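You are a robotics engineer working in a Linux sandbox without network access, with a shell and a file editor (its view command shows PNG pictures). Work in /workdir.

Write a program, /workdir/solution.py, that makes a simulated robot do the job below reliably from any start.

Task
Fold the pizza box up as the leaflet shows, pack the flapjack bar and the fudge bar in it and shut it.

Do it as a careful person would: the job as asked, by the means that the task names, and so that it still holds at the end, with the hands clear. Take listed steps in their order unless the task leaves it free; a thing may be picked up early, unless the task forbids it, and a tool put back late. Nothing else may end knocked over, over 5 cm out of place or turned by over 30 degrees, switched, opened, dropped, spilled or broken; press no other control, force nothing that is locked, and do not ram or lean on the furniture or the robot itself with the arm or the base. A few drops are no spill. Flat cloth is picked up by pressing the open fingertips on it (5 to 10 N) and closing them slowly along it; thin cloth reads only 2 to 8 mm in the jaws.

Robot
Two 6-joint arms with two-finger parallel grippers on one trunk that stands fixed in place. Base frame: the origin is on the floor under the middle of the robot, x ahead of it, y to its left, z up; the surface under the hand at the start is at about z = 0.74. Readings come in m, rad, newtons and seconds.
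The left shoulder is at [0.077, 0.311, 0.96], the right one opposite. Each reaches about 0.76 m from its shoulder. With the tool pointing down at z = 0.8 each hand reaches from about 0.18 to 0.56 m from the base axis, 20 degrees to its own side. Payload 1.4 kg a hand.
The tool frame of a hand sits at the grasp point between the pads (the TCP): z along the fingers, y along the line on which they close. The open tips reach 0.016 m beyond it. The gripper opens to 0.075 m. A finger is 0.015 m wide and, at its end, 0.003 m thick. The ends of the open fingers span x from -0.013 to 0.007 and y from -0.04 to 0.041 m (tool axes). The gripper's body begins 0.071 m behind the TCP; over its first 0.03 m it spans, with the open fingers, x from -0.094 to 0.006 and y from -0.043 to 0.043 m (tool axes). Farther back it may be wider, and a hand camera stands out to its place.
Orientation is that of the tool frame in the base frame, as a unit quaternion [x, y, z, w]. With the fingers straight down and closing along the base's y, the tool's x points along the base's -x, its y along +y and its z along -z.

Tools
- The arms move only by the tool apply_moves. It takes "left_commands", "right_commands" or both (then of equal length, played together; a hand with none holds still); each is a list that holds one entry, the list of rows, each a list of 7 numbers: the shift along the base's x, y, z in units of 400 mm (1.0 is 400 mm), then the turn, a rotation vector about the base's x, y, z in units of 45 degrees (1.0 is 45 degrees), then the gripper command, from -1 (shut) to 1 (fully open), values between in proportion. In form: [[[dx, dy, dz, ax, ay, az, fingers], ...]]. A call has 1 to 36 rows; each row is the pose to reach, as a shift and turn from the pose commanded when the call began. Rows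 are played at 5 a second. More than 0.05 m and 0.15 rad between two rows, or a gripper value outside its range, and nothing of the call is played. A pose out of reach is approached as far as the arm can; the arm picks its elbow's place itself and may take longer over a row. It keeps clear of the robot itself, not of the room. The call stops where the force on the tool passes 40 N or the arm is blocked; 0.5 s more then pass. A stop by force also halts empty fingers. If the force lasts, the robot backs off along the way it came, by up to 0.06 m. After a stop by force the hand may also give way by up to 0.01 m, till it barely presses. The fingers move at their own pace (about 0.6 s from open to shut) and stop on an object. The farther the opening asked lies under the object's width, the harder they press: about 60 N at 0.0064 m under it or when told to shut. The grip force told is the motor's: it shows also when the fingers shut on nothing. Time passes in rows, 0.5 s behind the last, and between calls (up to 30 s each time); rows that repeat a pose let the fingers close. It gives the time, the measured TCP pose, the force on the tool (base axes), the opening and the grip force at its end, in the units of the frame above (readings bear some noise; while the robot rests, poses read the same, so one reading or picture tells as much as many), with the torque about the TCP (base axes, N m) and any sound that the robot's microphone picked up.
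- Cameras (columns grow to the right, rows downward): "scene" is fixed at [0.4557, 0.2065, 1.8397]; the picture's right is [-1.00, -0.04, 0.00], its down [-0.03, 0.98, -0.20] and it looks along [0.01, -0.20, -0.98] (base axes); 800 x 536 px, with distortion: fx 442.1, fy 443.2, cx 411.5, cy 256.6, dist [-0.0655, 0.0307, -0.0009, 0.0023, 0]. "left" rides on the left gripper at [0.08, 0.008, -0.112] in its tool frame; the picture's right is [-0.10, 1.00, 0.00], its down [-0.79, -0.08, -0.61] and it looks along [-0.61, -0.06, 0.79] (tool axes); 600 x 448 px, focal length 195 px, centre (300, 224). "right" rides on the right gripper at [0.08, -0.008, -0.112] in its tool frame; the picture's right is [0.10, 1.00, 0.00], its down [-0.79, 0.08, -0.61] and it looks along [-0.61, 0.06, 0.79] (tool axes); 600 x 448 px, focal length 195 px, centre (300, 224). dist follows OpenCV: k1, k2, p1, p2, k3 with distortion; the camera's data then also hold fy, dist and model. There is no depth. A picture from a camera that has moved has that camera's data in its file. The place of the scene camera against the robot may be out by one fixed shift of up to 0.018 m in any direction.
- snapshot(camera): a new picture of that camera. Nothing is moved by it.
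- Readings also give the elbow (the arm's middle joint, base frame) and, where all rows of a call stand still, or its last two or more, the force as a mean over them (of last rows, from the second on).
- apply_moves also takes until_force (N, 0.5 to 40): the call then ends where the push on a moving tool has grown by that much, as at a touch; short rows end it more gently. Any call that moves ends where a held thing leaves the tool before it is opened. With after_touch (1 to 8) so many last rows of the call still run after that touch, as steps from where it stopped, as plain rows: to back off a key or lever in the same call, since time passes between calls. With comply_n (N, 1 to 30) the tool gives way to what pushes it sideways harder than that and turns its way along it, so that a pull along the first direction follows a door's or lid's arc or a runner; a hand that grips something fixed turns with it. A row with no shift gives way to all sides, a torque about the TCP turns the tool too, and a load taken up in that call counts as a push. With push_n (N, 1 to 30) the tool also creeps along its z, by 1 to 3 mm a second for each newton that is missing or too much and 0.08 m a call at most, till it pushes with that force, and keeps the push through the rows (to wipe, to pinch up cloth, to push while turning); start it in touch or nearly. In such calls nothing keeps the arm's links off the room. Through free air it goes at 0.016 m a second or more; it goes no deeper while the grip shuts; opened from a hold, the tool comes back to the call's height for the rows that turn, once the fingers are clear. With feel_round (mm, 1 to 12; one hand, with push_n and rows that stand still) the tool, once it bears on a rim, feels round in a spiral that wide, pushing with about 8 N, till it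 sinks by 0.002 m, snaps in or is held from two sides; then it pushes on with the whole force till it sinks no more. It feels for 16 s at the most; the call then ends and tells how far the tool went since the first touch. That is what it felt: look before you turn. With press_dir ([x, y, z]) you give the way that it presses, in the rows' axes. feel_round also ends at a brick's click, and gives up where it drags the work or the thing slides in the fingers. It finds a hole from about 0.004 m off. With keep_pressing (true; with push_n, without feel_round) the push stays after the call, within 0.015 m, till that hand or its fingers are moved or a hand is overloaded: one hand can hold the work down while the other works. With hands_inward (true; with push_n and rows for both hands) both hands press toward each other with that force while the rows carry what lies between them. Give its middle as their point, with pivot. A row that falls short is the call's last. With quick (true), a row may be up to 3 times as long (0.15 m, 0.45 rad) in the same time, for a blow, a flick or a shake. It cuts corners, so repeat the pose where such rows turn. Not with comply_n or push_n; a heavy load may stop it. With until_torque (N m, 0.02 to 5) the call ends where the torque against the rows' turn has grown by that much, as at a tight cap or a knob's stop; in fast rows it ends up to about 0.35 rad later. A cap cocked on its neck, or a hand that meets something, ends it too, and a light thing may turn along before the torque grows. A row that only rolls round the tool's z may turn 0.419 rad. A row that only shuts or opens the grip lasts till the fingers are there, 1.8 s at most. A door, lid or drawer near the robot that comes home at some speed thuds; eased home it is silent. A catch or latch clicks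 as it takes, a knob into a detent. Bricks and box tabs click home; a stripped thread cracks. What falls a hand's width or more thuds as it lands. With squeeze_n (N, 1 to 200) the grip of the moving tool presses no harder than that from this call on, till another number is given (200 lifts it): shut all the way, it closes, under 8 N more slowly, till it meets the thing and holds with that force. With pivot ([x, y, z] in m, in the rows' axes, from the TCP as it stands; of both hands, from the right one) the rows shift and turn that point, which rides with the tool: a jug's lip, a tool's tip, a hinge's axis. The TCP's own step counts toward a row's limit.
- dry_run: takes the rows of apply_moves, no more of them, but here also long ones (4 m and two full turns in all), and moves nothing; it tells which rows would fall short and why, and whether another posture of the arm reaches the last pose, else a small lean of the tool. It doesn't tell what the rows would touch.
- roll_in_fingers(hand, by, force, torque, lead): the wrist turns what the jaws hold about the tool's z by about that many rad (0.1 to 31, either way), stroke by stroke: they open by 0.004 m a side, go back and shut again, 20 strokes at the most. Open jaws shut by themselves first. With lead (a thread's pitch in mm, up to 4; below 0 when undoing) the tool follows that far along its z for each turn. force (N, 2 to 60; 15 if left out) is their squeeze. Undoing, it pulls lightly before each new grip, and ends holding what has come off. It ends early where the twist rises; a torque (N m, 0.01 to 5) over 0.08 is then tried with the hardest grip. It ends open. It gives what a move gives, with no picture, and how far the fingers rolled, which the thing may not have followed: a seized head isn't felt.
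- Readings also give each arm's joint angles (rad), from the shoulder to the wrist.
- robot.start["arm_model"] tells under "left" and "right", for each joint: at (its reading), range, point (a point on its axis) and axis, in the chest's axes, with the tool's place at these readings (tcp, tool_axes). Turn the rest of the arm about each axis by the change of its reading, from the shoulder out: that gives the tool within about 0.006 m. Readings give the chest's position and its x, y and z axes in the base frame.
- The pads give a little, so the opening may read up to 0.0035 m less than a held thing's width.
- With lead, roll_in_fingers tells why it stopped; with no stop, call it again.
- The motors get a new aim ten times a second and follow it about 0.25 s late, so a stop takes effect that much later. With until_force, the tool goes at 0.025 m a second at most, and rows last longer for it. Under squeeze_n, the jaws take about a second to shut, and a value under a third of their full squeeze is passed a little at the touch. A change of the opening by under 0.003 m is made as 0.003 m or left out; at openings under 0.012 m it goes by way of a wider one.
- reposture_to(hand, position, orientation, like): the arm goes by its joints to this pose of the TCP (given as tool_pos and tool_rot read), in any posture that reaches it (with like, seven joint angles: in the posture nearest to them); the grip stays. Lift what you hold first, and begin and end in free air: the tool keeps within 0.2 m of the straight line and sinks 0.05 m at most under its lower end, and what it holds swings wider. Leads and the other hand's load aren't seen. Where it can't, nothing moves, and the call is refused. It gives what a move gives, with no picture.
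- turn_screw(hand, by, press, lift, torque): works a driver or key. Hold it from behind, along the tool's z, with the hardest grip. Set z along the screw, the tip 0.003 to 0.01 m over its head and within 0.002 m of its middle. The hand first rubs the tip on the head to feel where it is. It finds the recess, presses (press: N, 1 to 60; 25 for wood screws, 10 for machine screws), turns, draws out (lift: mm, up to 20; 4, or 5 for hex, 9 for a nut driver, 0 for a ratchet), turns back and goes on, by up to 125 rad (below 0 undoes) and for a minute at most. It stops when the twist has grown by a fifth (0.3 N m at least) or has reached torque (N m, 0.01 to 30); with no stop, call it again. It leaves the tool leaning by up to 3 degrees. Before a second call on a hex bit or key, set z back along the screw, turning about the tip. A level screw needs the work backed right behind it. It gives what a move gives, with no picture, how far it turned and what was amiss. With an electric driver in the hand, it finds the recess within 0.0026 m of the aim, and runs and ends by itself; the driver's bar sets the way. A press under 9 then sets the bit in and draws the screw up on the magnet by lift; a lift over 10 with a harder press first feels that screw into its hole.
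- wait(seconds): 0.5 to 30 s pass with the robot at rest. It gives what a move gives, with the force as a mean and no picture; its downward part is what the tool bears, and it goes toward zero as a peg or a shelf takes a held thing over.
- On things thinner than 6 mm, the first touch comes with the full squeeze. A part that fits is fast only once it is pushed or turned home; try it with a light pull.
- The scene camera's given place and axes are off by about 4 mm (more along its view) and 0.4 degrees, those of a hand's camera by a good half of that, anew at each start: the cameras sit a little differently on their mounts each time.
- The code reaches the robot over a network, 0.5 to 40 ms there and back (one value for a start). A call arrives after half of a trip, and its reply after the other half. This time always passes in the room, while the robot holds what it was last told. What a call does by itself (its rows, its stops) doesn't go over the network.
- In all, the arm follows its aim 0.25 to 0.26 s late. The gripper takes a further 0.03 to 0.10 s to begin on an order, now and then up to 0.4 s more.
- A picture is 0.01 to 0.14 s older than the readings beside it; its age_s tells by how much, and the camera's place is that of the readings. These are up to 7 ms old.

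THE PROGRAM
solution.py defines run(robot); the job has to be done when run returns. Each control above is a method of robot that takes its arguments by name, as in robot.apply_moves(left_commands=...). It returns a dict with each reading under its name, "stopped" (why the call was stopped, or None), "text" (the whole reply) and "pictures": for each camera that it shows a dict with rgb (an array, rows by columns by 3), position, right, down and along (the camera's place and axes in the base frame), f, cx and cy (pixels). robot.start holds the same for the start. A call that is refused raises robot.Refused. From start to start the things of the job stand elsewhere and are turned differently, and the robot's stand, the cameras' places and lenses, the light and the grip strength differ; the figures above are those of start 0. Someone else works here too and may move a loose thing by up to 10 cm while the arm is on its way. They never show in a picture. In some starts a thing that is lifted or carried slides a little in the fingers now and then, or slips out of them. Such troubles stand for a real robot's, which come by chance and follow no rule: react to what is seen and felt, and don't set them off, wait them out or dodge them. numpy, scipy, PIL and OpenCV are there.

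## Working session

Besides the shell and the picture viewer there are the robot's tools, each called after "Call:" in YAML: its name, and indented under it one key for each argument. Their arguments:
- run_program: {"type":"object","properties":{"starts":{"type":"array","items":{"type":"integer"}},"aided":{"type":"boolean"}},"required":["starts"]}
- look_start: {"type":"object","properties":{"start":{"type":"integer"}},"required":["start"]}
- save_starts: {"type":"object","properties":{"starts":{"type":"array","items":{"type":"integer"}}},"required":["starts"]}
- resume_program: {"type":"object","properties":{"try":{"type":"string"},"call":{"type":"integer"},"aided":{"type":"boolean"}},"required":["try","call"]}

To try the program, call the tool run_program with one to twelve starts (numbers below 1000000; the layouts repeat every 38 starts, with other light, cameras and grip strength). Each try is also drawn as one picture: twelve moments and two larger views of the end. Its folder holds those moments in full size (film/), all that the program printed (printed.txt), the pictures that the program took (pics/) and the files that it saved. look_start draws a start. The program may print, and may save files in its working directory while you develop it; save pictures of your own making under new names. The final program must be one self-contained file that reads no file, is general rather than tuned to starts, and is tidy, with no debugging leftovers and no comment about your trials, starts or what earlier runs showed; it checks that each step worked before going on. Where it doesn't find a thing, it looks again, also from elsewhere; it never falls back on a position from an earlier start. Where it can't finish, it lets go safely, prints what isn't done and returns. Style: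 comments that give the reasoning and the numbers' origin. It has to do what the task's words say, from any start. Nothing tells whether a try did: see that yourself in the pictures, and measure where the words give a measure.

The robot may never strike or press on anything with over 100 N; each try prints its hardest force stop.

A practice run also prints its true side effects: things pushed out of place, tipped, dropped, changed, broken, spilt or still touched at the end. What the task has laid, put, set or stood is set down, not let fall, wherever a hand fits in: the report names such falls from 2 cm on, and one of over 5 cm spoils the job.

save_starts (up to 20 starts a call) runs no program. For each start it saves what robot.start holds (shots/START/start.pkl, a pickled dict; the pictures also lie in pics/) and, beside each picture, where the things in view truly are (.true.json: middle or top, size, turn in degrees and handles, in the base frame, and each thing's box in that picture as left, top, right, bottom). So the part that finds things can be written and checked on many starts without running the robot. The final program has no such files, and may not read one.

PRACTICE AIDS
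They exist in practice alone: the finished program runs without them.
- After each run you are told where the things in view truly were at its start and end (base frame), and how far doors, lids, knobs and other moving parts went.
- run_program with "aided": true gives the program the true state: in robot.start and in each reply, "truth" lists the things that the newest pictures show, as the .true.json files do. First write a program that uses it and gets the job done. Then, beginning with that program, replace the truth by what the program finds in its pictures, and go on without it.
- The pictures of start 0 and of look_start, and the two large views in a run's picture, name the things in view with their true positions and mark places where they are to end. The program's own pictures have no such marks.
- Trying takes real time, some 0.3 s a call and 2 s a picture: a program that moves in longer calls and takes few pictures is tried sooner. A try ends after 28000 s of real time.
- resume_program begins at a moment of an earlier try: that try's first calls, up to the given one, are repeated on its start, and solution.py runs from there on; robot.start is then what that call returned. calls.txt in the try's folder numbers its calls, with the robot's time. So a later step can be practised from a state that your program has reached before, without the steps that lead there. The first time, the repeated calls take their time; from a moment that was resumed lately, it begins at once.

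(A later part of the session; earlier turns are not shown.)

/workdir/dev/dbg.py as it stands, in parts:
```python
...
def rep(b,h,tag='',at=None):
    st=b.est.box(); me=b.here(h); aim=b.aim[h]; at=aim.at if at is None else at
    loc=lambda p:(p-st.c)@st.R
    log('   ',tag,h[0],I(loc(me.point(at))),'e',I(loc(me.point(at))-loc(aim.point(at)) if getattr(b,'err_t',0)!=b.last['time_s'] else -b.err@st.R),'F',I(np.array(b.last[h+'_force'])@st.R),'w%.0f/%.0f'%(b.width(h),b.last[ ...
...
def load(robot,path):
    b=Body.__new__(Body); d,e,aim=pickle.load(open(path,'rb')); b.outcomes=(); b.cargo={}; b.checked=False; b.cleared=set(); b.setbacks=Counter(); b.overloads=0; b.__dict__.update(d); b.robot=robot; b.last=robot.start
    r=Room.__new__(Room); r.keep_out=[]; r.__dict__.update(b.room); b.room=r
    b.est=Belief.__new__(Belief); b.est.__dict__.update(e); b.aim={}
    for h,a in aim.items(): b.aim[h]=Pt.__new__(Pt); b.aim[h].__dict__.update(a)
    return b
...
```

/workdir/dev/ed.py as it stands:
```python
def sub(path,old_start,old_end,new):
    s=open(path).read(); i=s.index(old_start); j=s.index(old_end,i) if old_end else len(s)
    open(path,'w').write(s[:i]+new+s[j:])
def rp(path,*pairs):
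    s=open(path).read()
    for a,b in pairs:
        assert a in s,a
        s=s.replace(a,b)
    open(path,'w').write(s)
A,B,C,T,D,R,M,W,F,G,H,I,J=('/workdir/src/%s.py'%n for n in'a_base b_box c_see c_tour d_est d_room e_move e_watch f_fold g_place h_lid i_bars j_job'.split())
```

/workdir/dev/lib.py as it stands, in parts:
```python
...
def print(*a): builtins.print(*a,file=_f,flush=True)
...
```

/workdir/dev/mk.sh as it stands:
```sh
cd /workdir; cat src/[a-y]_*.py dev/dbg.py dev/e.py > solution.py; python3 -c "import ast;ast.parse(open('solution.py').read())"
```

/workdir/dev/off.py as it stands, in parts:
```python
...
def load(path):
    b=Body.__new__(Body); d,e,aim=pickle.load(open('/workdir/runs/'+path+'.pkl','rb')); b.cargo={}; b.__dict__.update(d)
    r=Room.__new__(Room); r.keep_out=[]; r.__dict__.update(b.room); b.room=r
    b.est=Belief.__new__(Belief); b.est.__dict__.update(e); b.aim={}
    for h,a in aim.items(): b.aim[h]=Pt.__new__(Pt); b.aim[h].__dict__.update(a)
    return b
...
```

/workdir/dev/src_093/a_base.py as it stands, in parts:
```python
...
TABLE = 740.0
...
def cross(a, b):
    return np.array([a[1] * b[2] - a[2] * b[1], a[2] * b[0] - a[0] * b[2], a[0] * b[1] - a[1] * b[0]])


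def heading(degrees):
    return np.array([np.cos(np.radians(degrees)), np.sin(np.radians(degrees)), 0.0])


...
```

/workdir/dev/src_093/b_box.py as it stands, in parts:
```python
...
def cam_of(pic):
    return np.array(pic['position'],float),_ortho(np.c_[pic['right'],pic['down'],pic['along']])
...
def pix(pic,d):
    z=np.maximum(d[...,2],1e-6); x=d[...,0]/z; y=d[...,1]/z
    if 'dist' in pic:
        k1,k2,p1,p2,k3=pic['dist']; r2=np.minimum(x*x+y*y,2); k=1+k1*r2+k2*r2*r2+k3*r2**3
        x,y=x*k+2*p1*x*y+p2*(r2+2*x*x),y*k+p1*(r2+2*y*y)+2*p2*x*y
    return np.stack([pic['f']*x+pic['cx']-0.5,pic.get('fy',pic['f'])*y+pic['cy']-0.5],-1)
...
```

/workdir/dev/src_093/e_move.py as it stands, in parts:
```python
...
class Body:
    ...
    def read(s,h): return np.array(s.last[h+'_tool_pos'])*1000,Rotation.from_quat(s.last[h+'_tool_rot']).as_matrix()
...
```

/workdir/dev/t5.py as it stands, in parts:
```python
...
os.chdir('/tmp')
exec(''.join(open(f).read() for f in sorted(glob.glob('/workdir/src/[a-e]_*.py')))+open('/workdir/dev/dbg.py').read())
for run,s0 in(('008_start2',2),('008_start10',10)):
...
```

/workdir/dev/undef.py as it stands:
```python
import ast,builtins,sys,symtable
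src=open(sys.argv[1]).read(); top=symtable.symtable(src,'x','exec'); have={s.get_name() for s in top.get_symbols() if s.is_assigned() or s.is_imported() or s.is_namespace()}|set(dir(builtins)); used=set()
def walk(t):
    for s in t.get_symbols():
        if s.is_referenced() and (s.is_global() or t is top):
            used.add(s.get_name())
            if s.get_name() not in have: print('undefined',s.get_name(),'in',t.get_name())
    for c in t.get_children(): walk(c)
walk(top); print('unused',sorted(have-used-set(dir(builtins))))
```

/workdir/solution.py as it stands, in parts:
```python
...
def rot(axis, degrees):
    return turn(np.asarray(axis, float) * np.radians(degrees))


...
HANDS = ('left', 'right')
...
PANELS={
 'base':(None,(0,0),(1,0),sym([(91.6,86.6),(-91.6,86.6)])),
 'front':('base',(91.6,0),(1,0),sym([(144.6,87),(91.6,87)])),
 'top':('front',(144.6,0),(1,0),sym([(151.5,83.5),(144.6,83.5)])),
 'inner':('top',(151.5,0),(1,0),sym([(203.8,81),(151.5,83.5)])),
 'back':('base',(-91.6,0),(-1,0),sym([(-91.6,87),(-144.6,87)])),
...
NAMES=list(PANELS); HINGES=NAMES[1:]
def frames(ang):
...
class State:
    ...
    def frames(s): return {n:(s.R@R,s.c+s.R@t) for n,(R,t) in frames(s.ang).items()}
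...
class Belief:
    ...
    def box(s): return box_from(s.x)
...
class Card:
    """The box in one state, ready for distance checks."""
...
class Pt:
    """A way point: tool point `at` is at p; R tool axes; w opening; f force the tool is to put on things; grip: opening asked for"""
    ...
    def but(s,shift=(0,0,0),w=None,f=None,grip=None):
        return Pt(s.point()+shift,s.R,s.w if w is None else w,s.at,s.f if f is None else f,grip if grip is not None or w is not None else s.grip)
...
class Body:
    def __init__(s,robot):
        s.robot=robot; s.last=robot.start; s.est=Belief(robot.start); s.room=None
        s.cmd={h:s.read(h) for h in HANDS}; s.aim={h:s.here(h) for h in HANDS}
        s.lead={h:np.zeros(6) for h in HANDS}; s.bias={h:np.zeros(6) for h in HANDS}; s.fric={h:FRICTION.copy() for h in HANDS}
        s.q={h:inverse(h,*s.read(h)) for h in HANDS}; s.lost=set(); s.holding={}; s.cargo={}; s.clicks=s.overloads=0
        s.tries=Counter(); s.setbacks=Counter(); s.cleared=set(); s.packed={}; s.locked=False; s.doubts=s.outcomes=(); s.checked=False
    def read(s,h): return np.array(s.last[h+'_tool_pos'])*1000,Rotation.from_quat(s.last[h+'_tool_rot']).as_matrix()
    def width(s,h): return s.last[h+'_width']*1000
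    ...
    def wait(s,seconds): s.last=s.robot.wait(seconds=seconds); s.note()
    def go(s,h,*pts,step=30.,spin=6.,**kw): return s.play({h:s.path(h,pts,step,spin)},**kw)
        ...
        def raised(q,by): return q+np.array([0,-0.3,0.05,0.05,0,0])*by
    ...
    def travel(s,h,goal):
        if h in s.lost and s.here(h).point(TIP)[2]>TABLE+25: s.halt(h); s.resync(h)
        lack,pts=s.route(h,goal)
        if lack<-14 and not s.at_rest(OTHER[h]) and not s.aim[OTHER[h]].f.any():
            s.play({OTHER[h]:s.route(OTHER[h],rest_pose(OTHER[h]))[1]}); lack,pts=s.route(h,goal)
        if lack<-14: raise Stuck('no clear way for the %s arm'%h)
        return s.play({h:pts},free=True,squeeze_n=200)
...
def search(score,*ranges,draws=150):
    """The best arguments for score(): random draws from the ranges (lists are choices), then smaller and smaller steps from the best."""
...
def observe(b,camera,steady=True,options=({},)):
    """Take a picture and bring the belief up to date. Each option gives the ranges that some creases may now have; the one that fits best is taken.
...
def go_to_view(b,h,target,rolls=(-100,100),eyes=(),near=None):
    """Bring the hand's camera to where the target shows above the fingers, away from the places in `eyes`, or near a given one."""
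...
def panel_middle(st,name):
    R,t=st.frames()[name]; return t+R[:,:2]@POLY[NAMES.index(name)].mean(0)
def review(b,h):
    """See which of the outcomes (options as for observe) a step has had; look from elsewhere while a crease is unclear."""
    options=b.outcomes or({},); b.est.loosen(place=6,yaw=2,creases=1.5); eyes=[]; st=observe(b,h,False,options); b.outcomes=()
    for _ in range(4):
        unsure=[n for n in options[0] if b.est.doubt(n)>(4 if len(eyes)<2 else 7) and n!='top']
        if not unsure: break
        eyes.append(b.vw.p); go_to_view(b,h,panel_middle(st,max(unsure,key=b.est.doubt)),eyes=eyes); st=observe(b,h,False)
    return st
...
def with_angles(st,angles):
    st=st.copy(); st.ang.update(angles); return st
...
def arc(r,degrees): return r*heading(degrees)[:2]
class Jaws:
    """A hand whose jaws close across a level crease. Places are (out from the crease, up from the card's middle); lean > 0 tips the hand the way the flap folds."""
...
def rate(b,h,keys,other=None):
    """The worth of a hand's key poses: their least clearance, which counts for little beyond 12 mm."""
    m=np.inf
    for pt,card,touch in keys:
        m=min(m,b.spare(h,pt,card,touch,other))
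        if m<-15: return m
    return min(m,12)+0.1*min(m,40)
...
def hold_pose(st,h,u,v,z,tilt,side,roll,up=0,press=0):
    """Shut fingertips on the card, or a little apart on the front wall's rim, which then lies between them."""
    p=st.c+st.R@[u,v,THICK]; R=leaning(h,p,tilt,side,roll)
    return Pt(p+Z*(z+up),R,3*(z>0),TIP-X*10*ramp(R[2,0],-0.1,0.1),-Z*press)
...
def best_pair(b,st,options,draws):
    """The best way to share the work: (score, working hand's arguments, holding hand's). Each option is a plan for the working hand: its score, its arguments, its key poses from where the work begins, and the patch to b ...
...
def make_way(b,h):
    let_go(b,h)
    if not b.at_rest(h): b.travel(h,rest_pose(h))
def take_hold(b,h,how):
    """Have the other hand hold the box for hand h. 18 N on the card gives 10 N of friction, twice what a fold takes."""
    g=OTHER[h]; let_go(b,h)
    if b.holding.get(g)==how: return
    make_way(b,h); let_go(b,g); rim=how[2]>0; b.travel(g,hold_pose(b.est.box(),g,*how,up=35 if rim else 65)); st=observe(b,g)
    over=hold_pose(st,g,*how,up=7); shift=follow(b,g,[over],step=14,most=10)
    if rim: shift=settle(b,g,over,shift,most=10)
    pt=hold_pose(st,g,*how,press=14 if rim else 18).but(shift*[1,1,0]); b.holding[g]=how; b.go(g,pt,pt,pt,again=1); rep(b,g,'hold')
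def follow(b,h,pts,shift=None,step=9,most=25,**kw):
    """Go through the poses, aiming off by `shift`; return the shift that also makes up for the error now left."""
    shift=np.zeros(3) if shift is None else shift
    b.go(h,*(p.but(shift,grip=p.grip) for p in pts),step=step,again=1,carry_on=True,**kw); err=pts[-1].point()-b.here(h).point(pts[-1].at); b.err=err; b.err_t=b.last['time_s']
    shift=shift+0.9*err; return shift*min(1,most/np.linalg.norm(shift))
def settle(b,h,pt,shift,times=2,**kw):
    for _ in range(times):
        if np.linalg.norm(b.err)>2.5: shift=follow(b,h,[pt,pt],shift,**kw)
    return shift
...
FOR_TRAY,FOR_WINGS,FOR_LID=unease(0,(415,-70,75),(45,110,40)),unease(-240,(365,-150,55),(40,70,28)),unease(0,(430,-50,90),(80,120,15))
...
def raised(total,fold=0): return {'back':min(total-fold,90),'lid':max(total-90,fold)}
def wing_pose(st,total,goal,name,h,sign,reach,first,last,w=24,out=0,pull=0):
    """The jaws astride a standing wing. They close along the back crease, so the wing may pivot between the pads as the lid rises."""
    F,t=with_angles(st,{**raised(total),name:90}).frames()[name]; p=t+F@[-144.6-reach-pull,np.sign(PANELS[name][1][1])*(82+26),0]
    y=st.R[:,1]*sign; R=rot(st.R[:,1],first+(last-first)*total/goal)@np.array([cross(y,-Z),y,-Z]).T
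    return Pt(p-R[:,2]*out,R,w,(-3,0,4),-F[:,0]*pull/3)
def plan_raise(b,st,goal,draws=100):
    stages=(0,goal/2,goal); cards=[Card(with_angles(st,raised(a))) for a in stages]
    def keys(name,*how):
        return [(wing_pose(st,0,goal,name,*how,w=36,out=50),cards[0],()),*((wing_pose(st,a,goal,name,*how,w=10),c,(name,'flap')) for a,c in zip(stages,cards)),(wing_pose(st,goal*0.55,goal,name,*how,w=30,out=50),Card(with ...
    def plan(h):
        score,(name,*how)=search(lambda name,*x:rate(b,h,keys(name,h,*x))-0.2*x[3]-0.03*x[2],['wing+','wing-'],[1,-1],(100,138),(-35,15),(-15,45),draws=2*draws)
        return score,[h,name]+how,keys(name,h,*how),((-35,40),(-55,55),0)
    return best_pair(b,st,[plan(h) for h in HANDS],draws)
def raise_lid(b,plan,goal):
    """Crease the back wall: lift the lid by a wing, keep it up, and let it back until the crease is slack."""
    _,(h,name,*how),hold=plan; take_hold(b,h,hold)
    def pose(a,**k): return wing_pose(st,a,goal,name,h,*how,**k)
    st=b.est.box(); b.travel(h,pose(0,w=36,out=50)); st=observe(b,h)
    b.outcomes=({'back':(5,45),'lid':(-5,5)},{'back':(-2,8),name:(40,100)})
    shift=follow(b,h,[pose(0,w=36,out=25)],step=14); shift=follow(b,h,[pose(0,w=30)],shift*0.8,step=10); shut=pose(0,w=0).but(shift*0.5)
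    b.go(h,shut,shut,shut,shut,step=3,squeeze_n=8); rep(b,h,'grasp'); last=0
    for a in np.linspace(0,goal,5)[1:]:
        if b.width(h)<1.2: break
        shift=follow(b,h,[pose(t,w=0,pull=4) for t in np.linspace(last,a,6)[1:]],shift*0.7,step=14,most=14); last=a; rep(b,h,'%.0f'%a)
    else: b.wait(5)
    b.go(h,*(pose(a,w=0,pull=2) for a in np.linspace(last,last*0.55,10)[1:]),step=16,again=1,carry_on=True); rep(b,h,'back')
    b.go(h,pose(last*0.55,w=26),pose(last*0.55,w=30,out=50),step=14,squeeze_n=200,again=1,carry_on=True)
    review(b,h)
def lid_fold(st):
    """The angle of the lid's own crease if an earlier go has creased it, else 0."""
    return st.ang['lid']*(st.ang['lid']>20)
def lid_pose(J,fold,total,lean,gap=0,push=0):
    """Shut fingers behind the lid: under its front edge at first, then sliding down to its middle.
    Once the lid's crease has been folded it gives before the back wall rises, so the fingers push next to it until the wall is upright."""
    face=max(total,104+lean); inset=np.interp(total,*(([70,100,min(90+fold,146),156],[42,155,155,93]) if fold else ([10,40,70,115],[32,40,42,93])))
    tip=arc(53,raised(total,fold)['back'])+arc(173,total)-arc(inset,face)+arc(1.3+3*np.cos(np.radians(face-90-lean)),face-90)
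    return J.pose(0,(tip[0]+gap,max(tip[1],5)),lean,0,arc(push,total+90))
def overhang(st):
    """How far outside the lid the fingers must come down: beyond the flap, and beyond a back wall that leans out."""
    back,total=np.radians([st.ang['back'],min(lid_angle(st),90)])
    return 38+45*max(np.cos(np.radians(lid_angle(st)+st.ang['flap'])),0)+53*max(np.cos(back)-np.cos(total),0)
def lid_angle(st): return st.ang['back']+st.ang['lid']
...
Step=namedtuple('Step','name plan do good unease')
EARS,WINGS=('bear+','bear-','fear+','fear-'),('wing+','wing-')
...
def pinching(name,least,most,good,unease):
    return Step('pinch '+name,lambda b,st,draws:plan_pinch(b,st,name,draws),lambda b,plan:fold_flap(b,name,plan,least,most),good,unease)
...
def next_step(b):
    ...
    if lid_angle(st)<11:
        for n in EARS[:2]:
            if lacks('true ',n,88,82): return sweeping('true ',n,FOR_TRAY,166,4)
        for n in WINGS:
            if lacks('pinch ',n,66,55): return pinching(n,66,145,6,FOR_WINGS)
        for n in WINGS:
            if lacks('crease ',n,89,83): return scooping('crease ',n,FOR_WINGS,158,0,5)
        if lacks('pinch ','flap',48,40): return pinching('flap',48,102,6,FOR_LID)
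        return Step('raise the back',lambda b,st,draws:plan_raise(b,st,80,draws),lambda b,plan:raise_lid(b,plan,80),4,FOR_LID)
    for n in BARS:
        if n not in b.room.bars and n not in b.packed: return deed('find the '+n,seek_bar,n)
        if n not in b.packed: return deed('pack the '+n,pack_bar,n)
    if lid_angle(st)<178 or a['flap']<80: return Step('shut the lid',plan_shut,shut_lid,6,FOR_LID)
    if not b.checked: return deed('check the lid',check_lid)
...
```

View /workdir/view/a.jpg

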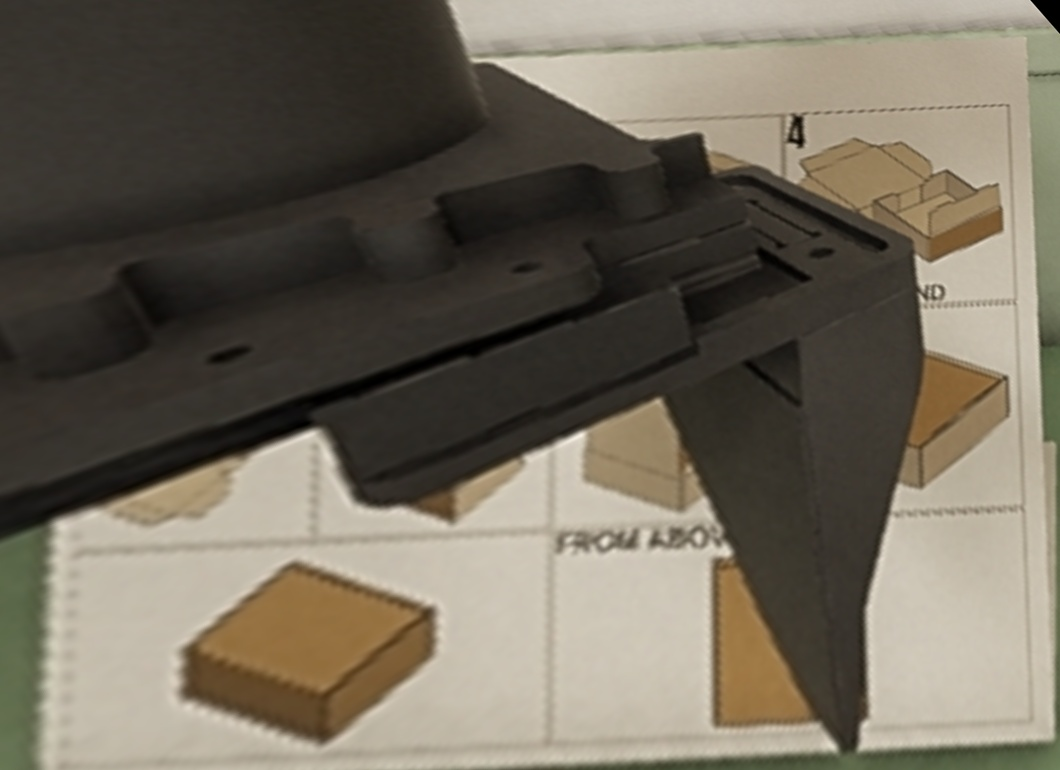

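```bash
cd /workdir; python3 - <<'E'
exec(open('/workdir/dev/off.py').read())
from PIL import Image
acc=[]
for k,run in((10,'093_start48'),):
    b=load(run+'/ck_3'); x,y,yaw=b.room.leaflet; back=heading(yaw); side=cross(Z,back)
    C=np.array([[x,y,TABLE]+side*a*210+(back*135+Z*265)*t for a,t in((1,1),(-1,1),(-1,0),(1,0))])
best=[]
for d in sorted(glob.glob('runs/093_*')):
    b=load(d[5:]+'/ck_3'); x,y,yaw=b.room.leaflet; back=heading(yaw); side=cross(Z,back)
    C=np.array([[x,y,TABLE]+side*a*210+(back*135+Z*265)*t for a,t in((1,1),(-1,1),(-1,0),(1,0))])
    for f in glob.glob(d+'/pics/*_scene.json'):
        pic=json.load(open(f)); p,R=cam_of(pic); q=pix(pic,(C-p*1000)@R)
        if (q>0).all() and (q<[800,536]).all():
            im=np.array(Image.open(f[:-4]+'png').convert('RGB')); H=cv2.getPerspectiveTransform(q.astype(np.float32),np.float32([[30,30],[1030,30],[1030,740],[30,740]]))
            W=cv2.warpPerspective(im[...,::-1],H,(1060,770),flags=cv2.INTER_CUBIC); best.append((cv2.contourArea(q.astype(np.float32))*((W.max(2)>90).mean())**8,f,W))
best.sort(key=lambda f:-f[0]); print(best[0][:2]); cv2.imwrite('view/a.jpg',best[0][2])
E
```

```text
(np.float64(26952.125141709606), 'runs/093_start55/pics/038_scene.json')
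```

View /workdir/view/a.jpg

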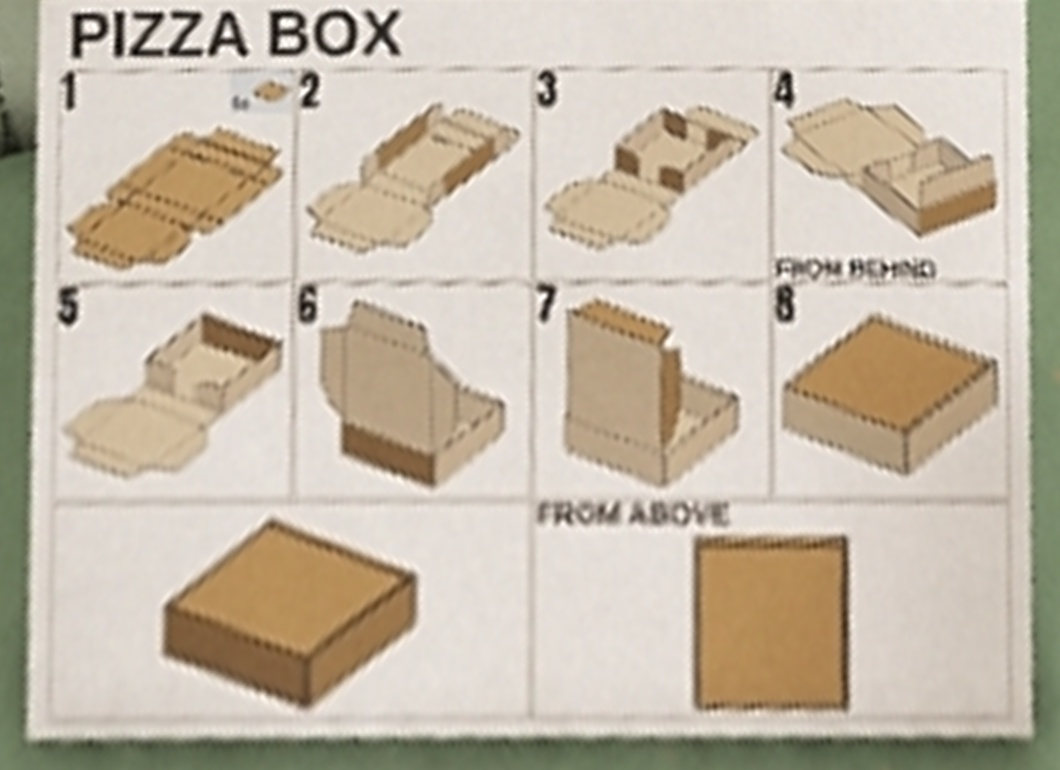

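```bash
cd /workdir; python3 - <<'E'
exec(open('/workdir/dev/ed.py').read())
rp(H,("def wing_pose(st,",'''FLOOR=((-35,40),(-55,55),0)
UPRIGHT=88
def heave_pose(J,flap,total,lean,gap=0,push=0):
    """Shut fingers under the flap's raised edge at first; as the lid comes up, they slide down behind it."""
    edge=226+45*np.cos(np.radians(flap)); tip=arc(np.interp(total,[0,12,40,70,90],[edge-8,edge-18,230,184,165]),total)+arc(np.interp(total,[0,25],[3,-3]),total+90)
    return J.pose(0,tip+[gap,0],lean,0,arc(push,total+90))
def plan_heave(b,st,draws=100):
    flap=st.ang['flap']; stages=(30,60,UPRIGHT); cards=[Card(st)]+[Card(with_angles(st,raised(a))) for a in stages]
    def keys(h,sign,along,pitch,lean):
        J=Jaws(st,'back',h,sign,along,pitch); first=heave_pose(J,flap,0,lean,gap=16)
        return [(first.but(Z*45),cards[0],()),(first,cards[0],('flap',))]+[(heave_pose(J,flap,a,lean),c,NAMES) for a,c in zip(stages,cards[1:])]
    def plan(h):
        score,how=search(lambda *x:rate(b,h,keys(h,*x))-0.08*abs(x[2])-0.2*abs(x[3]+42),[1,-1],(-35,35),(-45,45),(-48,-30),draws=3*draws//2)
        return score,[h]+how,keys(h,*how),FLOOR
    return best_pair(b,st,[plan(h) for h in HANDS],draws)
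def heave_lid(b,plan):
    """Fold the back wall upright by pushing the lid up from behind, and let it sink back until the crease is slack."""
    _,(*how,lean),hold=plan; h=how[0]; take_hold(b,h,hold)
    st=b.est.box(); b.travel(h,heave_pose(Jaws(st,'back',*how),st.ang['flap'],0,lean,gap=16).but(Z*45))
    st=observe(b,h); J=Jaws(st,'back',*how); flap=st.ang['flap']; last=0
    def pose(a,**k): return heave_pose(J,flap,a,lean,**k)
    b.outcomes=({'back':(15,55),'lid':(-5,15),'flap':(flap-8,flap+20)},{'back':(-2,8),'flap':(flap-8,70)})
    shift=settle(b,h,pose(0,gap=16),follow(b,h,[pose(0,gap=16)],step=14),1); shift=follow(b,h,[pose(0)],shift,step=6); rep(b,h,'under')
    for a in(12,40,65,UPRIGHT):
        shift=follow(b,h,[pose(t,push=1) for t in np.linspace(last,a,7)[1:]],shift*0.7,step=14,most=10); last=a; rep(b,h,str(a))
    b.wait(1); slack=pose(35,gap=60); b.go(h,*(pose(a) for a in np.linspace(UPRIGHT,35,12)[1:]),slack,slack.but(Z*40),step=18,again=1); rep(b,h,'slack')
    b.back_folded=lid_angle(review(b,h))>12
def lay_pose(st,h,total,reach,v,*lean,press=0):
    """Shut fingertips on the inside of the lid, `reach` from the back crease."""
    out,up=arc(reach,total); return hold_pose(st,h,-91.6-out,v,0,*lean,up=up,press=press)
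def plan_lay(b,st,draws=100):
    now=lid_angle(st); cards=[Card(st),Card(with_angles(st,raised(0)))]
    def keys(*how): return [(lay_pose(st,how[0],a,*how[1:]),c,touch) for a,c,touch in((now+15,cards[0],()),(now,cards[0],('lid',)),(0,cards[1],('lid',)))]
    def plan(h):
        score,how=search(lambda *x:rate(b,h,keys(h,*x))-0.05*np.hypot(*x[2:4]),(90,190),(-50,50),(-20,40),(-30,30),(-100,100),draws=draws)
        return score,[h]+how,keys(h,*how),FLOOR
    return best_pair(b,st,[plan(h) for h in HANDS],draws)
def lay_lid(b,plan):
    """Lay the lid back on the table, which has to bear it while its wings and its flap are creased."""
    _,(h,*how),hold=plan; take_hold(b,h,hold)
    st=b.est.box(); b.travel(h,lay_pose(st,h,lid_angle(st)+15,*how)); st=observe(b,h); now=lid_angle(st); pt=lay_pose(st,h,0,*how,press=6)
    b.outcomes=({'back':(-2,10),'lid':(-6,4)},{'back':(8,now+5),'lid':(-8,8)})
    b.go(h,*(lay_pose(st,h,a,*how) for a in np.linspace(now+10,0,8)),pt,pt,step=12,again=1); rep(b,h,'laid'); b.wait(4*b.tries['lay the lid back'])
    b.go(h,*(lay_pose(st,h,a,*how) for a in(0,10,20,now+15)),step=12,again=1); review(b,h)
def wing_pose(st,'''),("keys(name,h,*how),((-35,40),(-55,55),0)","keys(name,h,*how),FLOOR"))
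rp(M,("s.locked=False;","s.locked=s.back_folded=False;"))
rp('/workdir/dev/dbg.py',("b.overloads=0;","b.overloads=0; b.back_folded=False;"))
E
cat > dev/e.py <<'E'
def next_step(b):
    st=b.est.box(); a=st.ang
    if not b.back_folded:
        if a['flap']<16: return pinching('flap',16,50,6,FOR_LID)
        return Step('fold the back',plan_heave,heave_lid,4,FOR_LID)
    if lid_angle(st)>4 and b.tries['lay the lid back']<3: return Step('lay the lid back',plan_lay,lay_lid,5,FOR_LID)
    if not b.tries['x']:
        b.tries['x']=1
        for h in HANDS: make_way(b,h)
        b.wait(15); go_to_view(b,'right',panel_middle(st,'lid')); observe(b,'right',False)
    for n in WINGS:
        if a[n]<60 and b.tries['pinch '+n]<2: return pinching(n,66,145,6,FOR_WINGS)
E
sh dev/mk.sh; python3 dev/undef.py solution.py
```

```text
unused ['I1', 'box_state', 'finger', 'only', 'run']
```

Call:
run_program:
  starts: [16]
  aided: true

```text
start 16: the program ran to its end; ended at 415 s after 167 calls; force stops 0; side effects: none; picture: runs/094_start16/film.png
truly, at the start (base frame, m): pizza box middle [0.387, -0.144, 0.741], turned 158.0 degrees; flapjack bar middle [0.295, 0.195, 0.748], turned 30.0 degrees; pizza box inside top [0.386, -0.145, 0.743], turned 158.0 degrees; fudge bar middle [0.592, 0.143, 0.748], turned 103.0 degrees; pizza box right side middle [0.282, -0.102, 0.741], turned to 0.0 degrees (shut 90.0, open 0.0); pizza box right back ear middle [0.238, -0.211, 0.741], turned to 0.0 degrees (shut 90.0, open 0.0); pizza box right front ear middle [0.325, 0.007, 0.741], turned to -0.0 degrees (shut 90.0, open 0.0); pizza box back wall middle [0.343, -0.254, 0.741], turned to -0.0 degrees (shut 90.0, open 0.0); pizza box inner wall middle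 [0.452, 0.021, 0.741], turned to -0.0 degrees (shut 90.0, open 0.0); pizza box wall top middle [0.442, -0.006, 0.741], turned to -0.0 degrees (shut 90.0, open 0.0); pizza box front wall middle [0.43, -0.034, 0.741], turned to -0.0 degrees (shut 90.0, open 0.0); pizza box left side middle [0.492, -0.186, 0.741], turned to -0.0 degrees (shut 90.0, open 0.0); pizza box right lid wing middle [0.204, -0.324, 0.741], turned to 0.0 degrees (shut 90.0, open 0.0); pizza box left back ear middle [0.448, -0.295, 0.741], turned to 0.0 degrees (shut 90.0, open 0.0); pizza box lid middle [0.301, -0.359, 0.741], turned to 0.0 degrees (shut 90.0, open 0.0); pizza box left front ear middle [0.535, -0.077, 0.741], turned to -0.0 degrees (shut 90.0, open 0.0)
truly, at the end (base frame, m): pizza box middle [0.397, -0.049, 0.741], turned 152.0 degrees; flapjack bar middle [0.295, 0.195, 0.748], turned 30.0 degrees; pizza box inside top [0.396, -0.051, 0.743], turned 152.0 degrees; fudge bar middle [0.592, 0.143, 0.748], turned 103.0 degrees; pizza box lid flap middle [0.239, -0.346, 0.767], turned to 23.5 degrees (shut 90.0, open 0.0); pizza box left lid wing middle [0.361, -0.294, 0.771], turned to 86.5 degrees (shut 90.0, open 0.0); pizza box lid middle [0.289, -0.253, 0.75], turned to 3.6 degrees (shut 90.0, open 0.0); pizza box right lid wing middle [0.196, -0.208, 0.75], turned to 0.2 degrees (shut 90.0, open 0.0); pizza box back wall middle [0.342, -0.154, 0.742], turned to 1.1 degrees (shut 90.0, open 0.0); pizza box left back ear middle [0.442, -0.206, 0.742], turned to 0.9 degrees (shut 90.0, open 0.0); pizza box right back ear middle [0.242, -0.1, 0.742], turned to 0.9 degrees (shut 90.0, open 0.0); pizza box right front ear middle [0.352, 0.107, 0.742], turned to 0.0 degrees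 (shut 90.0, open 0.0); pizza box inner wall middle [0.48, 0.107, 0.742], turned to 0.0 degrees (shut 90.0, open 0.0); pizza box wall top middle [0.467, 0.081, 0.742], turned to 0.0 degrees (shut 90.0, open 0.0); pizza box left side middle [0.497, -0.103, 0.742], turned to 0.0 degrees (shut 90.0, open 0.0); pizza box front wall middle [0.453, 0.055, 0.742], turned to 0.0 degrees (shut 90.0, open 0.0)
truly, parts that move: pizza box right side turns from 90 (shut) to 0 (open) degrees: 0 at the start, 0 to 0 on the way, 0 at the end; pizza box right back ear turns from 90 (shut) to 0 (open) degrees: 0 at the start, 0 to 0.9 on the way, 0.9 at the end; pizza box right front ear turns from 90 (shut) to 0 (open) degrees: -0 at the start, -0 to -0 on the way, 0 at the end; pizza box back wall turns from 90 (shut) to 0 (open) degrees: -0 at the start, -0 to 28.1 on the way, 1.1 at the end; pizza box inner wall turns from 90 (shut) to 0 (open) degrees: -0 at the start, -0 to -0 on the way, 0 at the end; pizza box wall top turns from 90 (shut) to 0 (open) degrees: -0 at the start, -0 to -0 on the way, 0 at the end; pizza box front wall turns from 90 (shut) to 0 (open) degrees: -0 at the start, -0 to 0.1 on the way, 0 at the end; pizza box left side turns from 90 (shut) to 0 (open) degrees: -0 at the start, -0 to -0 on the way, 0 at the end
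The box is folded, packed and shut.
```

```bash
cd /workdir; cut -c1-170 runs/094_start16/out.txt | tail -70; cat runs/094_start16/printed.txt | tail
```

```text
@4 129.3
pinch wing+ only -25
  places 9 best -10
slide 385,-149,69 -> 425,-155,69 14 right -64,0,1,-4,-11
  v15r  0.91/241  
    on r -68,5,3 e -3,5,0 F 0,1,10 w0/40 | 
    dragged r -59,-40,2 e -12,7,0 F -4,5,5 w0/40 | back=2 lid=7 B417,-154,69
  v16r  0.88/250  ERR lid:2~2
@5 142.1
#lay the lid back 14:r,186,-41,0,0,14 hold 39,9,0,21,-5,-2 t142 cpu15
  v17l  0.79/189  ERR flap:35~3
    hold l 41,16,-5 e 1,10,-7 F 0,3,20 w0/37 | 
  v18r  0.84/161  ERR flap:34~2
    laid r -275,-40,2 e 2,1,0 F 2,-2,7 w0/38 | back=-0 lid=-0
  v19r  0.73/116 lid=3 ERR flap:33~2
@6 168.5
pinch wing+ only -10
  places 10 best -6
#pinch wing+ -10:r,1,-229,24  t168 cpu18
  v20r  0.82/185  ERR flap:32~2
    catch r -228,104,0 e 0,2,2 F 2,-1,19 w47/11 | lid=0 TILT1
    d3 50,45,47 r -227,81,-5 e 1,2,0 F -1,-2,12 w27/0 | TILT1
  v21r  0.80/181 lid=3 ERR flap:32~3 wing+:12~7
  v22r  0.85/141  ERR flap:31~3 wing+:12~6
  v23r  0.91/146  ERR flap:31~3 wing+:7~4
    catch r -228,105,0 e 1,4,1 F 4,0,21 w46/13 | lid=0
    d2 50,40,45 r -227,82,-5 e 1,2,-1 F 0,-1,12 w24/0 | 
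  v24r  0.83/187 lid=3 ERR flap:30~3 wing+:16~6
  v25r  0.92/165  ERR flap:30~3 wing+:10~3
    d23 70,37,57 r -227,60,-3 e 2,1,0 F 0,0,13 w39/0 | lid=0 B412,-153,67
  v26r  0.89/190 lid=3 ERR flap:29~2 wing+:29~8
  v27r  0.96/180  ERR flap:29~2 wing+:18~4
    d25 70,30,57 r -226,58,-3 e 3,1,0 F 1,-2,10 w37/0 | lid=0
  v28r  0.89/189 lid=3 B407,-153,66 ERR flap:29~2 wing+:32~16
  v29r  0.92/156  ERR flap:29~2 wing+:12~4
   !!  ["right OOR: row 8 (row 8: the arm would meet the robot's body; short by 0.008 m and 0.035 rad)"]
   !!  ["right OOR: row 1 (row 1: the arm would meet the robot's body; short by 0.007 m and 0.035 rad)"]
    d24 70,36,57 r -226,60,-4 e 2,2,0 F -1,-2,13 w37/0 | lid=0
  v30r  0.86/189 lid=3 ERR flap:28~2 wing+:29~7
  v31r  0.91/144  ERR flap:28~2 wing+:20~4
@7 295.4
#pinch wing+ -16:r,1,-208,30  t295 cpu23
STUCK there is no room for it
@8 295.4
pinch wing- only -7
  places 4 best 9
slide 404,-155,66 -> 395,-35,66 14 right -65,0,11,4,20
  v32r  0.94/211  ERR wing+:20~4
    on r -69,6,2 e -3,6,-1 F -1,0,11 w0/40 | 
    dragged r 37,65,2 e -7,19,0 F -6,4,10 w0/40 | back=3 lid=7 B397,-57,65
  v33r  0.78/194  ERR wing+:20~4
@9 313.8
#pinch wing- 7:r,-1,-208,15  t314 cpu27
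  v34r  0.73/98  ERR flap:28~3 wing+:21~4
    catch r -204,-101,-3 e 3,2,-1 F 1,-8,20 w48/14 | back=1 lid=0 TILT1
    d3 50,45,47 r -205,-82,-3 e 2,-1,1 F -1,1,28 w41/13 | wing-=50 TILT1
  v35r  0.80/123 lid=3 wing-=23 ERR wing+:20~7
  v36r  0.93/113  ERR wing+:20~7
  v37r  0.88/121  ERR wing+:20~7
    d26 70,28,56 r -205,-60,-2 e 3,-3,0 F -1,-3,13 w43/4 | lid=0 wing-=66 TILT1
  v38r  0.90/153 lid=3 wing-=33 B397,-49,62 ERR wing+:20~5
    d31 145,46,21 r -209,-49,-5 e -1,2,0 F 2,0,24 w11/0 | lid=0 wing-=155 TILT1
  v39r  0.83/143 lid=3 wing-=87 ERR wing+:20~12
@10 367.6
#lay the lid back 14:r,157,-38,0,1,57 hold -12,1,0,7,1,1 t368 cpu31
  v40l  0.86/235  
    hold l -11,8,-4 e 0,9,-7 F -2,-2,17 w0/38 | 
  v41r  0.91/126  
    laid r -248,-36,2 e 0,2,-1 F 2,0,7 w0/40 | lid=0
  v42r  0.94/127 lid=3 
The box is folded, packed and shut.
```

```bash
cd /workdir; cut -c1-170 runs/094_start16/out.txt | head -50 | tail -42
```

```text
#pinch flap 13:r,-1,-13,0  t28 cpu5
  v6r  0.90/132  
    catch r -337,-12,0 e 1,2,1 F -4,-2,22 w48/15 | 
    d5 50,44,47 r -314,-14,-1 e -1,0,3 F -5,-4,18 w41/15 | flap=48
  v7r  0.91/112 flap=22 
@2 44.6
#fold the back 10:r,-1,-35,-6,-48 hold 38,3,0,16,-1,-4 t45 cpu7
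  v8l  0.82/180  
    hold l 40,9,-5 e 0,7,-8 F -1,2,19 w0/40 | 
  v9r  0.76/75  
    under r -348,-33,3 e 3,2,-1 F -4,-2,-2 w0/36 | 
    12 r -339,-36,52 e -4,-1,-2 F -4,-1,-3 w0/36 | back=5 lid=6 flap=29
    40 r -271,-36,146 e -1,-2,-1 F -6,-4,-2 w0/36 | back=27 lid=14 flap=26
    65 r -169,-35,184 e 6,0,10 F -4,-5,2 w0/36 | back=15 lid=66 flap=24
    88 r -100,-33,163 e 0,1,-5 F -2,-4,0 w0/36 | back=28 lid=78
    slack r -347,-40,170 e -2,-5,-3 F -2,-2,-2 w0/36 | back=9 lid=33
  v10r  0.26/24  ERR back:30~4 lid:5~5 flap:36~3
  v11r  0.82/76  ERR back:27~3 lid:7~4 flap:36~3
@3 86.0
#lay the lid back 14:r,139,-24,0,0,-11 hold 38,3,0,16,-1,-4 t86 cpu9
  v12r  0.70/95  ERR back:26~2 lid:7~3 flap:37~3
    laid r -230,-23,3 e 0,1,0 F 0,1,8 w0/40 | back=-0 lid=0
  v13r  0.91/215 lid=4 
  v14r  0.87/191  ERR flap:36~3
@4 129.3
pinch wing+ only -25
  places 9 best -10
slide 385,-149,69 -> 425,-155,69 14 right -64,0,1,-4,-11
  v15r  0.91/241  
    on r -68,5,3 e -3,5,0 F 0,1,10 w0/40 | 
    dragged r -59,-40,2 e -12,7,0 F -4,5,5 w0/40 | back=2 lid=7 B417,-154,69
  v16r  0.88/250  ERR lid:2~2
@5 142.1
#lay the lid back 14:r,186,-41,0,0,14 hold 39,9,0,21,-5,-2 t142 cpu15
  v17l  0.79/189  ERR flap:35~3
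    hold l 41,16,-5 e 1,10,-7 F 0,3,20 w0/37 | 
  v18r  0.84/161  ERR flap:34~2
    laid r -275,-40,2 e 2,1,0 F 2,-2,7 w0/38 | back=-0 lid=-0
  v19r  0.73/116 lid=3 ERR flap:33~2
@6 168.5
pinch wing+ only -10
  places 10 best -6
```

```bash
cd /workdir; python3 - <<'E'
exec(open('/workdir/dev/ed.py').read())
sub(H,"UPRIGHT=88","def lay_pose",'')
sub(H,"def wing_pose(st,","def lid_fold",'''def wing_pose(st,total,goal,name,h,sign,reach,first,last,w=24,out=0,pull=0):
    """The jaws astride a standing wing. They close along the back crease, so the wing may pivot between the pads as the lid rises."""
    F,t=with_angles(st,{**raised(total),name:90}).frames()[name]; p=t+F@[-144.6-reach-pull,np.sign(PANELS[name][1][1])*(82+26),0]
    y=st.R[:,1]*sign; R=rot(st.R[:,1],first+(last-first)*total/goal)@np.array([cross(y,-Z),y,-Z]).T
    return Pt(p-R[:,2]*out,R,w,(-3,0,4),-F[:,0]*pull/3)
def flap_pose(st,total,goal,name,h,sign,along,pitch,last,w=24,out=0,pull=0):
    """The jaws astride the raised edge of the lid's flap, 20 mm deep. The lower finger has to come in from the side, under that edge."""
    lean=-45+(last+45)*total/goal; tip=arc(226+pull,total)+arc(25,90+lean)+[0.64*min(out,25),1.6*max(out-25,0)]
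    return Jaws(st,'back',h,sign,along,pitch).pose(0,tip,lean,w*1.25,arc(pull/2,total))
# The part that is gripped, the hand's pose, how far the lid is raised and how far it is let back, and the ranges of the pose's arguments.
Lift=namedtuple('Lift','parts pose goal rest ranges')
BY_FLAP=Lift(['flap'],flap_pose,88,0,((-35,35),(-40,40),(5,25)))
BY_WING=Lift(['wing+','wing-'],wing_pose,80,0.55,((100,138),(-35,15),(-15,45)))
def plan_raise(b,st,lift,draws=100):
    stages=np.array([0,0.5,1,lift.rest])*lift.goal; cards=[Card(with_angles(st,raised(a))) for a in stages]
    def keys(name,*how):
        def pose(k,**kw): return lift.pose(st,stages[k],lift.goal,name,*how,**kw)
        return [(pose(0,w=36,out=50),cards[0],()),*((pose(k,w=10),cards[k],(name,'flap')) for k in range(3)),(pose(3,w=30,out=50),cards[3],())]
    def plan(h):
        def score(name,sign,*x): return rate(b,h,keys(name,h,sign,*x))-(0.2*x[2]+0.03*x[1] if lift is BY_WING else 0.1*abs(x[1])+0.03*abs(x[0]))
        value,(name,*how)=search(score,lift.parts,[1,-1],*lift.ranges,draws=2*draws)
        return value,[h,name]+how,keys(name,h,*how),FLOOR
    return best_pair(b,st,[plan(h) for h in HANDS],draws)
def raise_lid(b,plan,lift):
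    """Fold the back wall up: lift the lid, pulling a little so that its own crease stays straight, keep it up, and let it back."""
    _,(h,name,*how),hold=plan; take_hold(b,h,hold)
    def pose(a,**k): return lift.pose(st,a,lift.goal,name,h,*how,**k)
    st=b.est.box(); b.travel(h,pose(0,w=36,out=50)); st=observe(b,h)
    if lift is BY_WING: b.outcomes=({'back':(5,45),'lid':(-5,5)},{'back':(-2,8),name:(40,100)})
    else: b.outcomes=({'back':(-2,8),'lid':(-5,5),name:(12,45)},{'back':(8,45),'lid':(-5,15),name:(12,45)})
    shift=follow(b,h,[pose(0,w=36,out=25)],step=14); rep(b,h,'down'); shift=follow(b,h,[pose(0,w=30)],shift*0.8,step=10); rep(b,h,'in'); shut=pose(0,w=0).but(shift*0.5)
    b.go(h,shut,shut,shut,shut,step=3,squeeze_n=8); rep(b,h,'grasp'); last=0
    for a in np.linspace(0,lift.goal,5)[1:]:
        if b.width(h)<1.2: break
        shift=follow(b,h,[pose(t,w=0,pull=4) for t in np.linspace(last,a,6)[1:]],shift*0.7,step=14,most=14); last=a; rep(b,h,'%.0f'%a)
    else: b.back_folded|=b.width(h)>1.2; b.wait(5 if lift.rest else 1)
    rest=last*lift.rest; b.go(h,*(pose(a,w=0,pull=2) for a in np.linspace(last,rest,10)[1:]),step=16,again=1,carry_on=True); rep(b,h,'back')
    b.go(h,pose(rest,w=26),pose(rest,w=30,out=25),pose(rest,w=30,out=50),step=14,squeeze_n=200,again=1,carry_on=True)
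    review(b,h)
''')
rp(J,("return Step('raise the back',lambda b,st,draws:plan_raise(b,st,80,draws),lambda b,plan:raise_lid(b,plan,80),4,FOR_LID)","return lifting('raise the lid',BY_WING)"),
("def next_step(b):","def lifting(name,lift): return Step(name,lambda b,st,draws:plan_raise(b,st,lift,draws),lambda b,plan:raise_lid(b,plan,lift),4,FOR_LID)\ndef next_step(b):"))
E
cat > dev/e.py <<'E'
def next_step(b):
    st=b.est.box(); a=st.ang
    if not b.back_folded:
        if a['flap']<16: return pinching('flap',16,50,6,FOR_LID)
        return lifting('fold the back',BY_FLAP)
    if lid_angle(st)>4 and b.tries['lay the lid back']<3: return Step('lay the lid back',plan_lay,lay_lid,5,FOR_LID)
    if not b.tries['x']:
        b.tries['x']=1
        for h in HANDS: make_way(b,h)
        b.wait(15); go_to_view(b,'right',panel_middle(st,'lid')); observe(b,'right',False)
E
sh dev/mk.sh; python3 dev/undef.py solution.py
```

```text
unused ['I1', 'box_state', 'finger', 'only', 'run']
```

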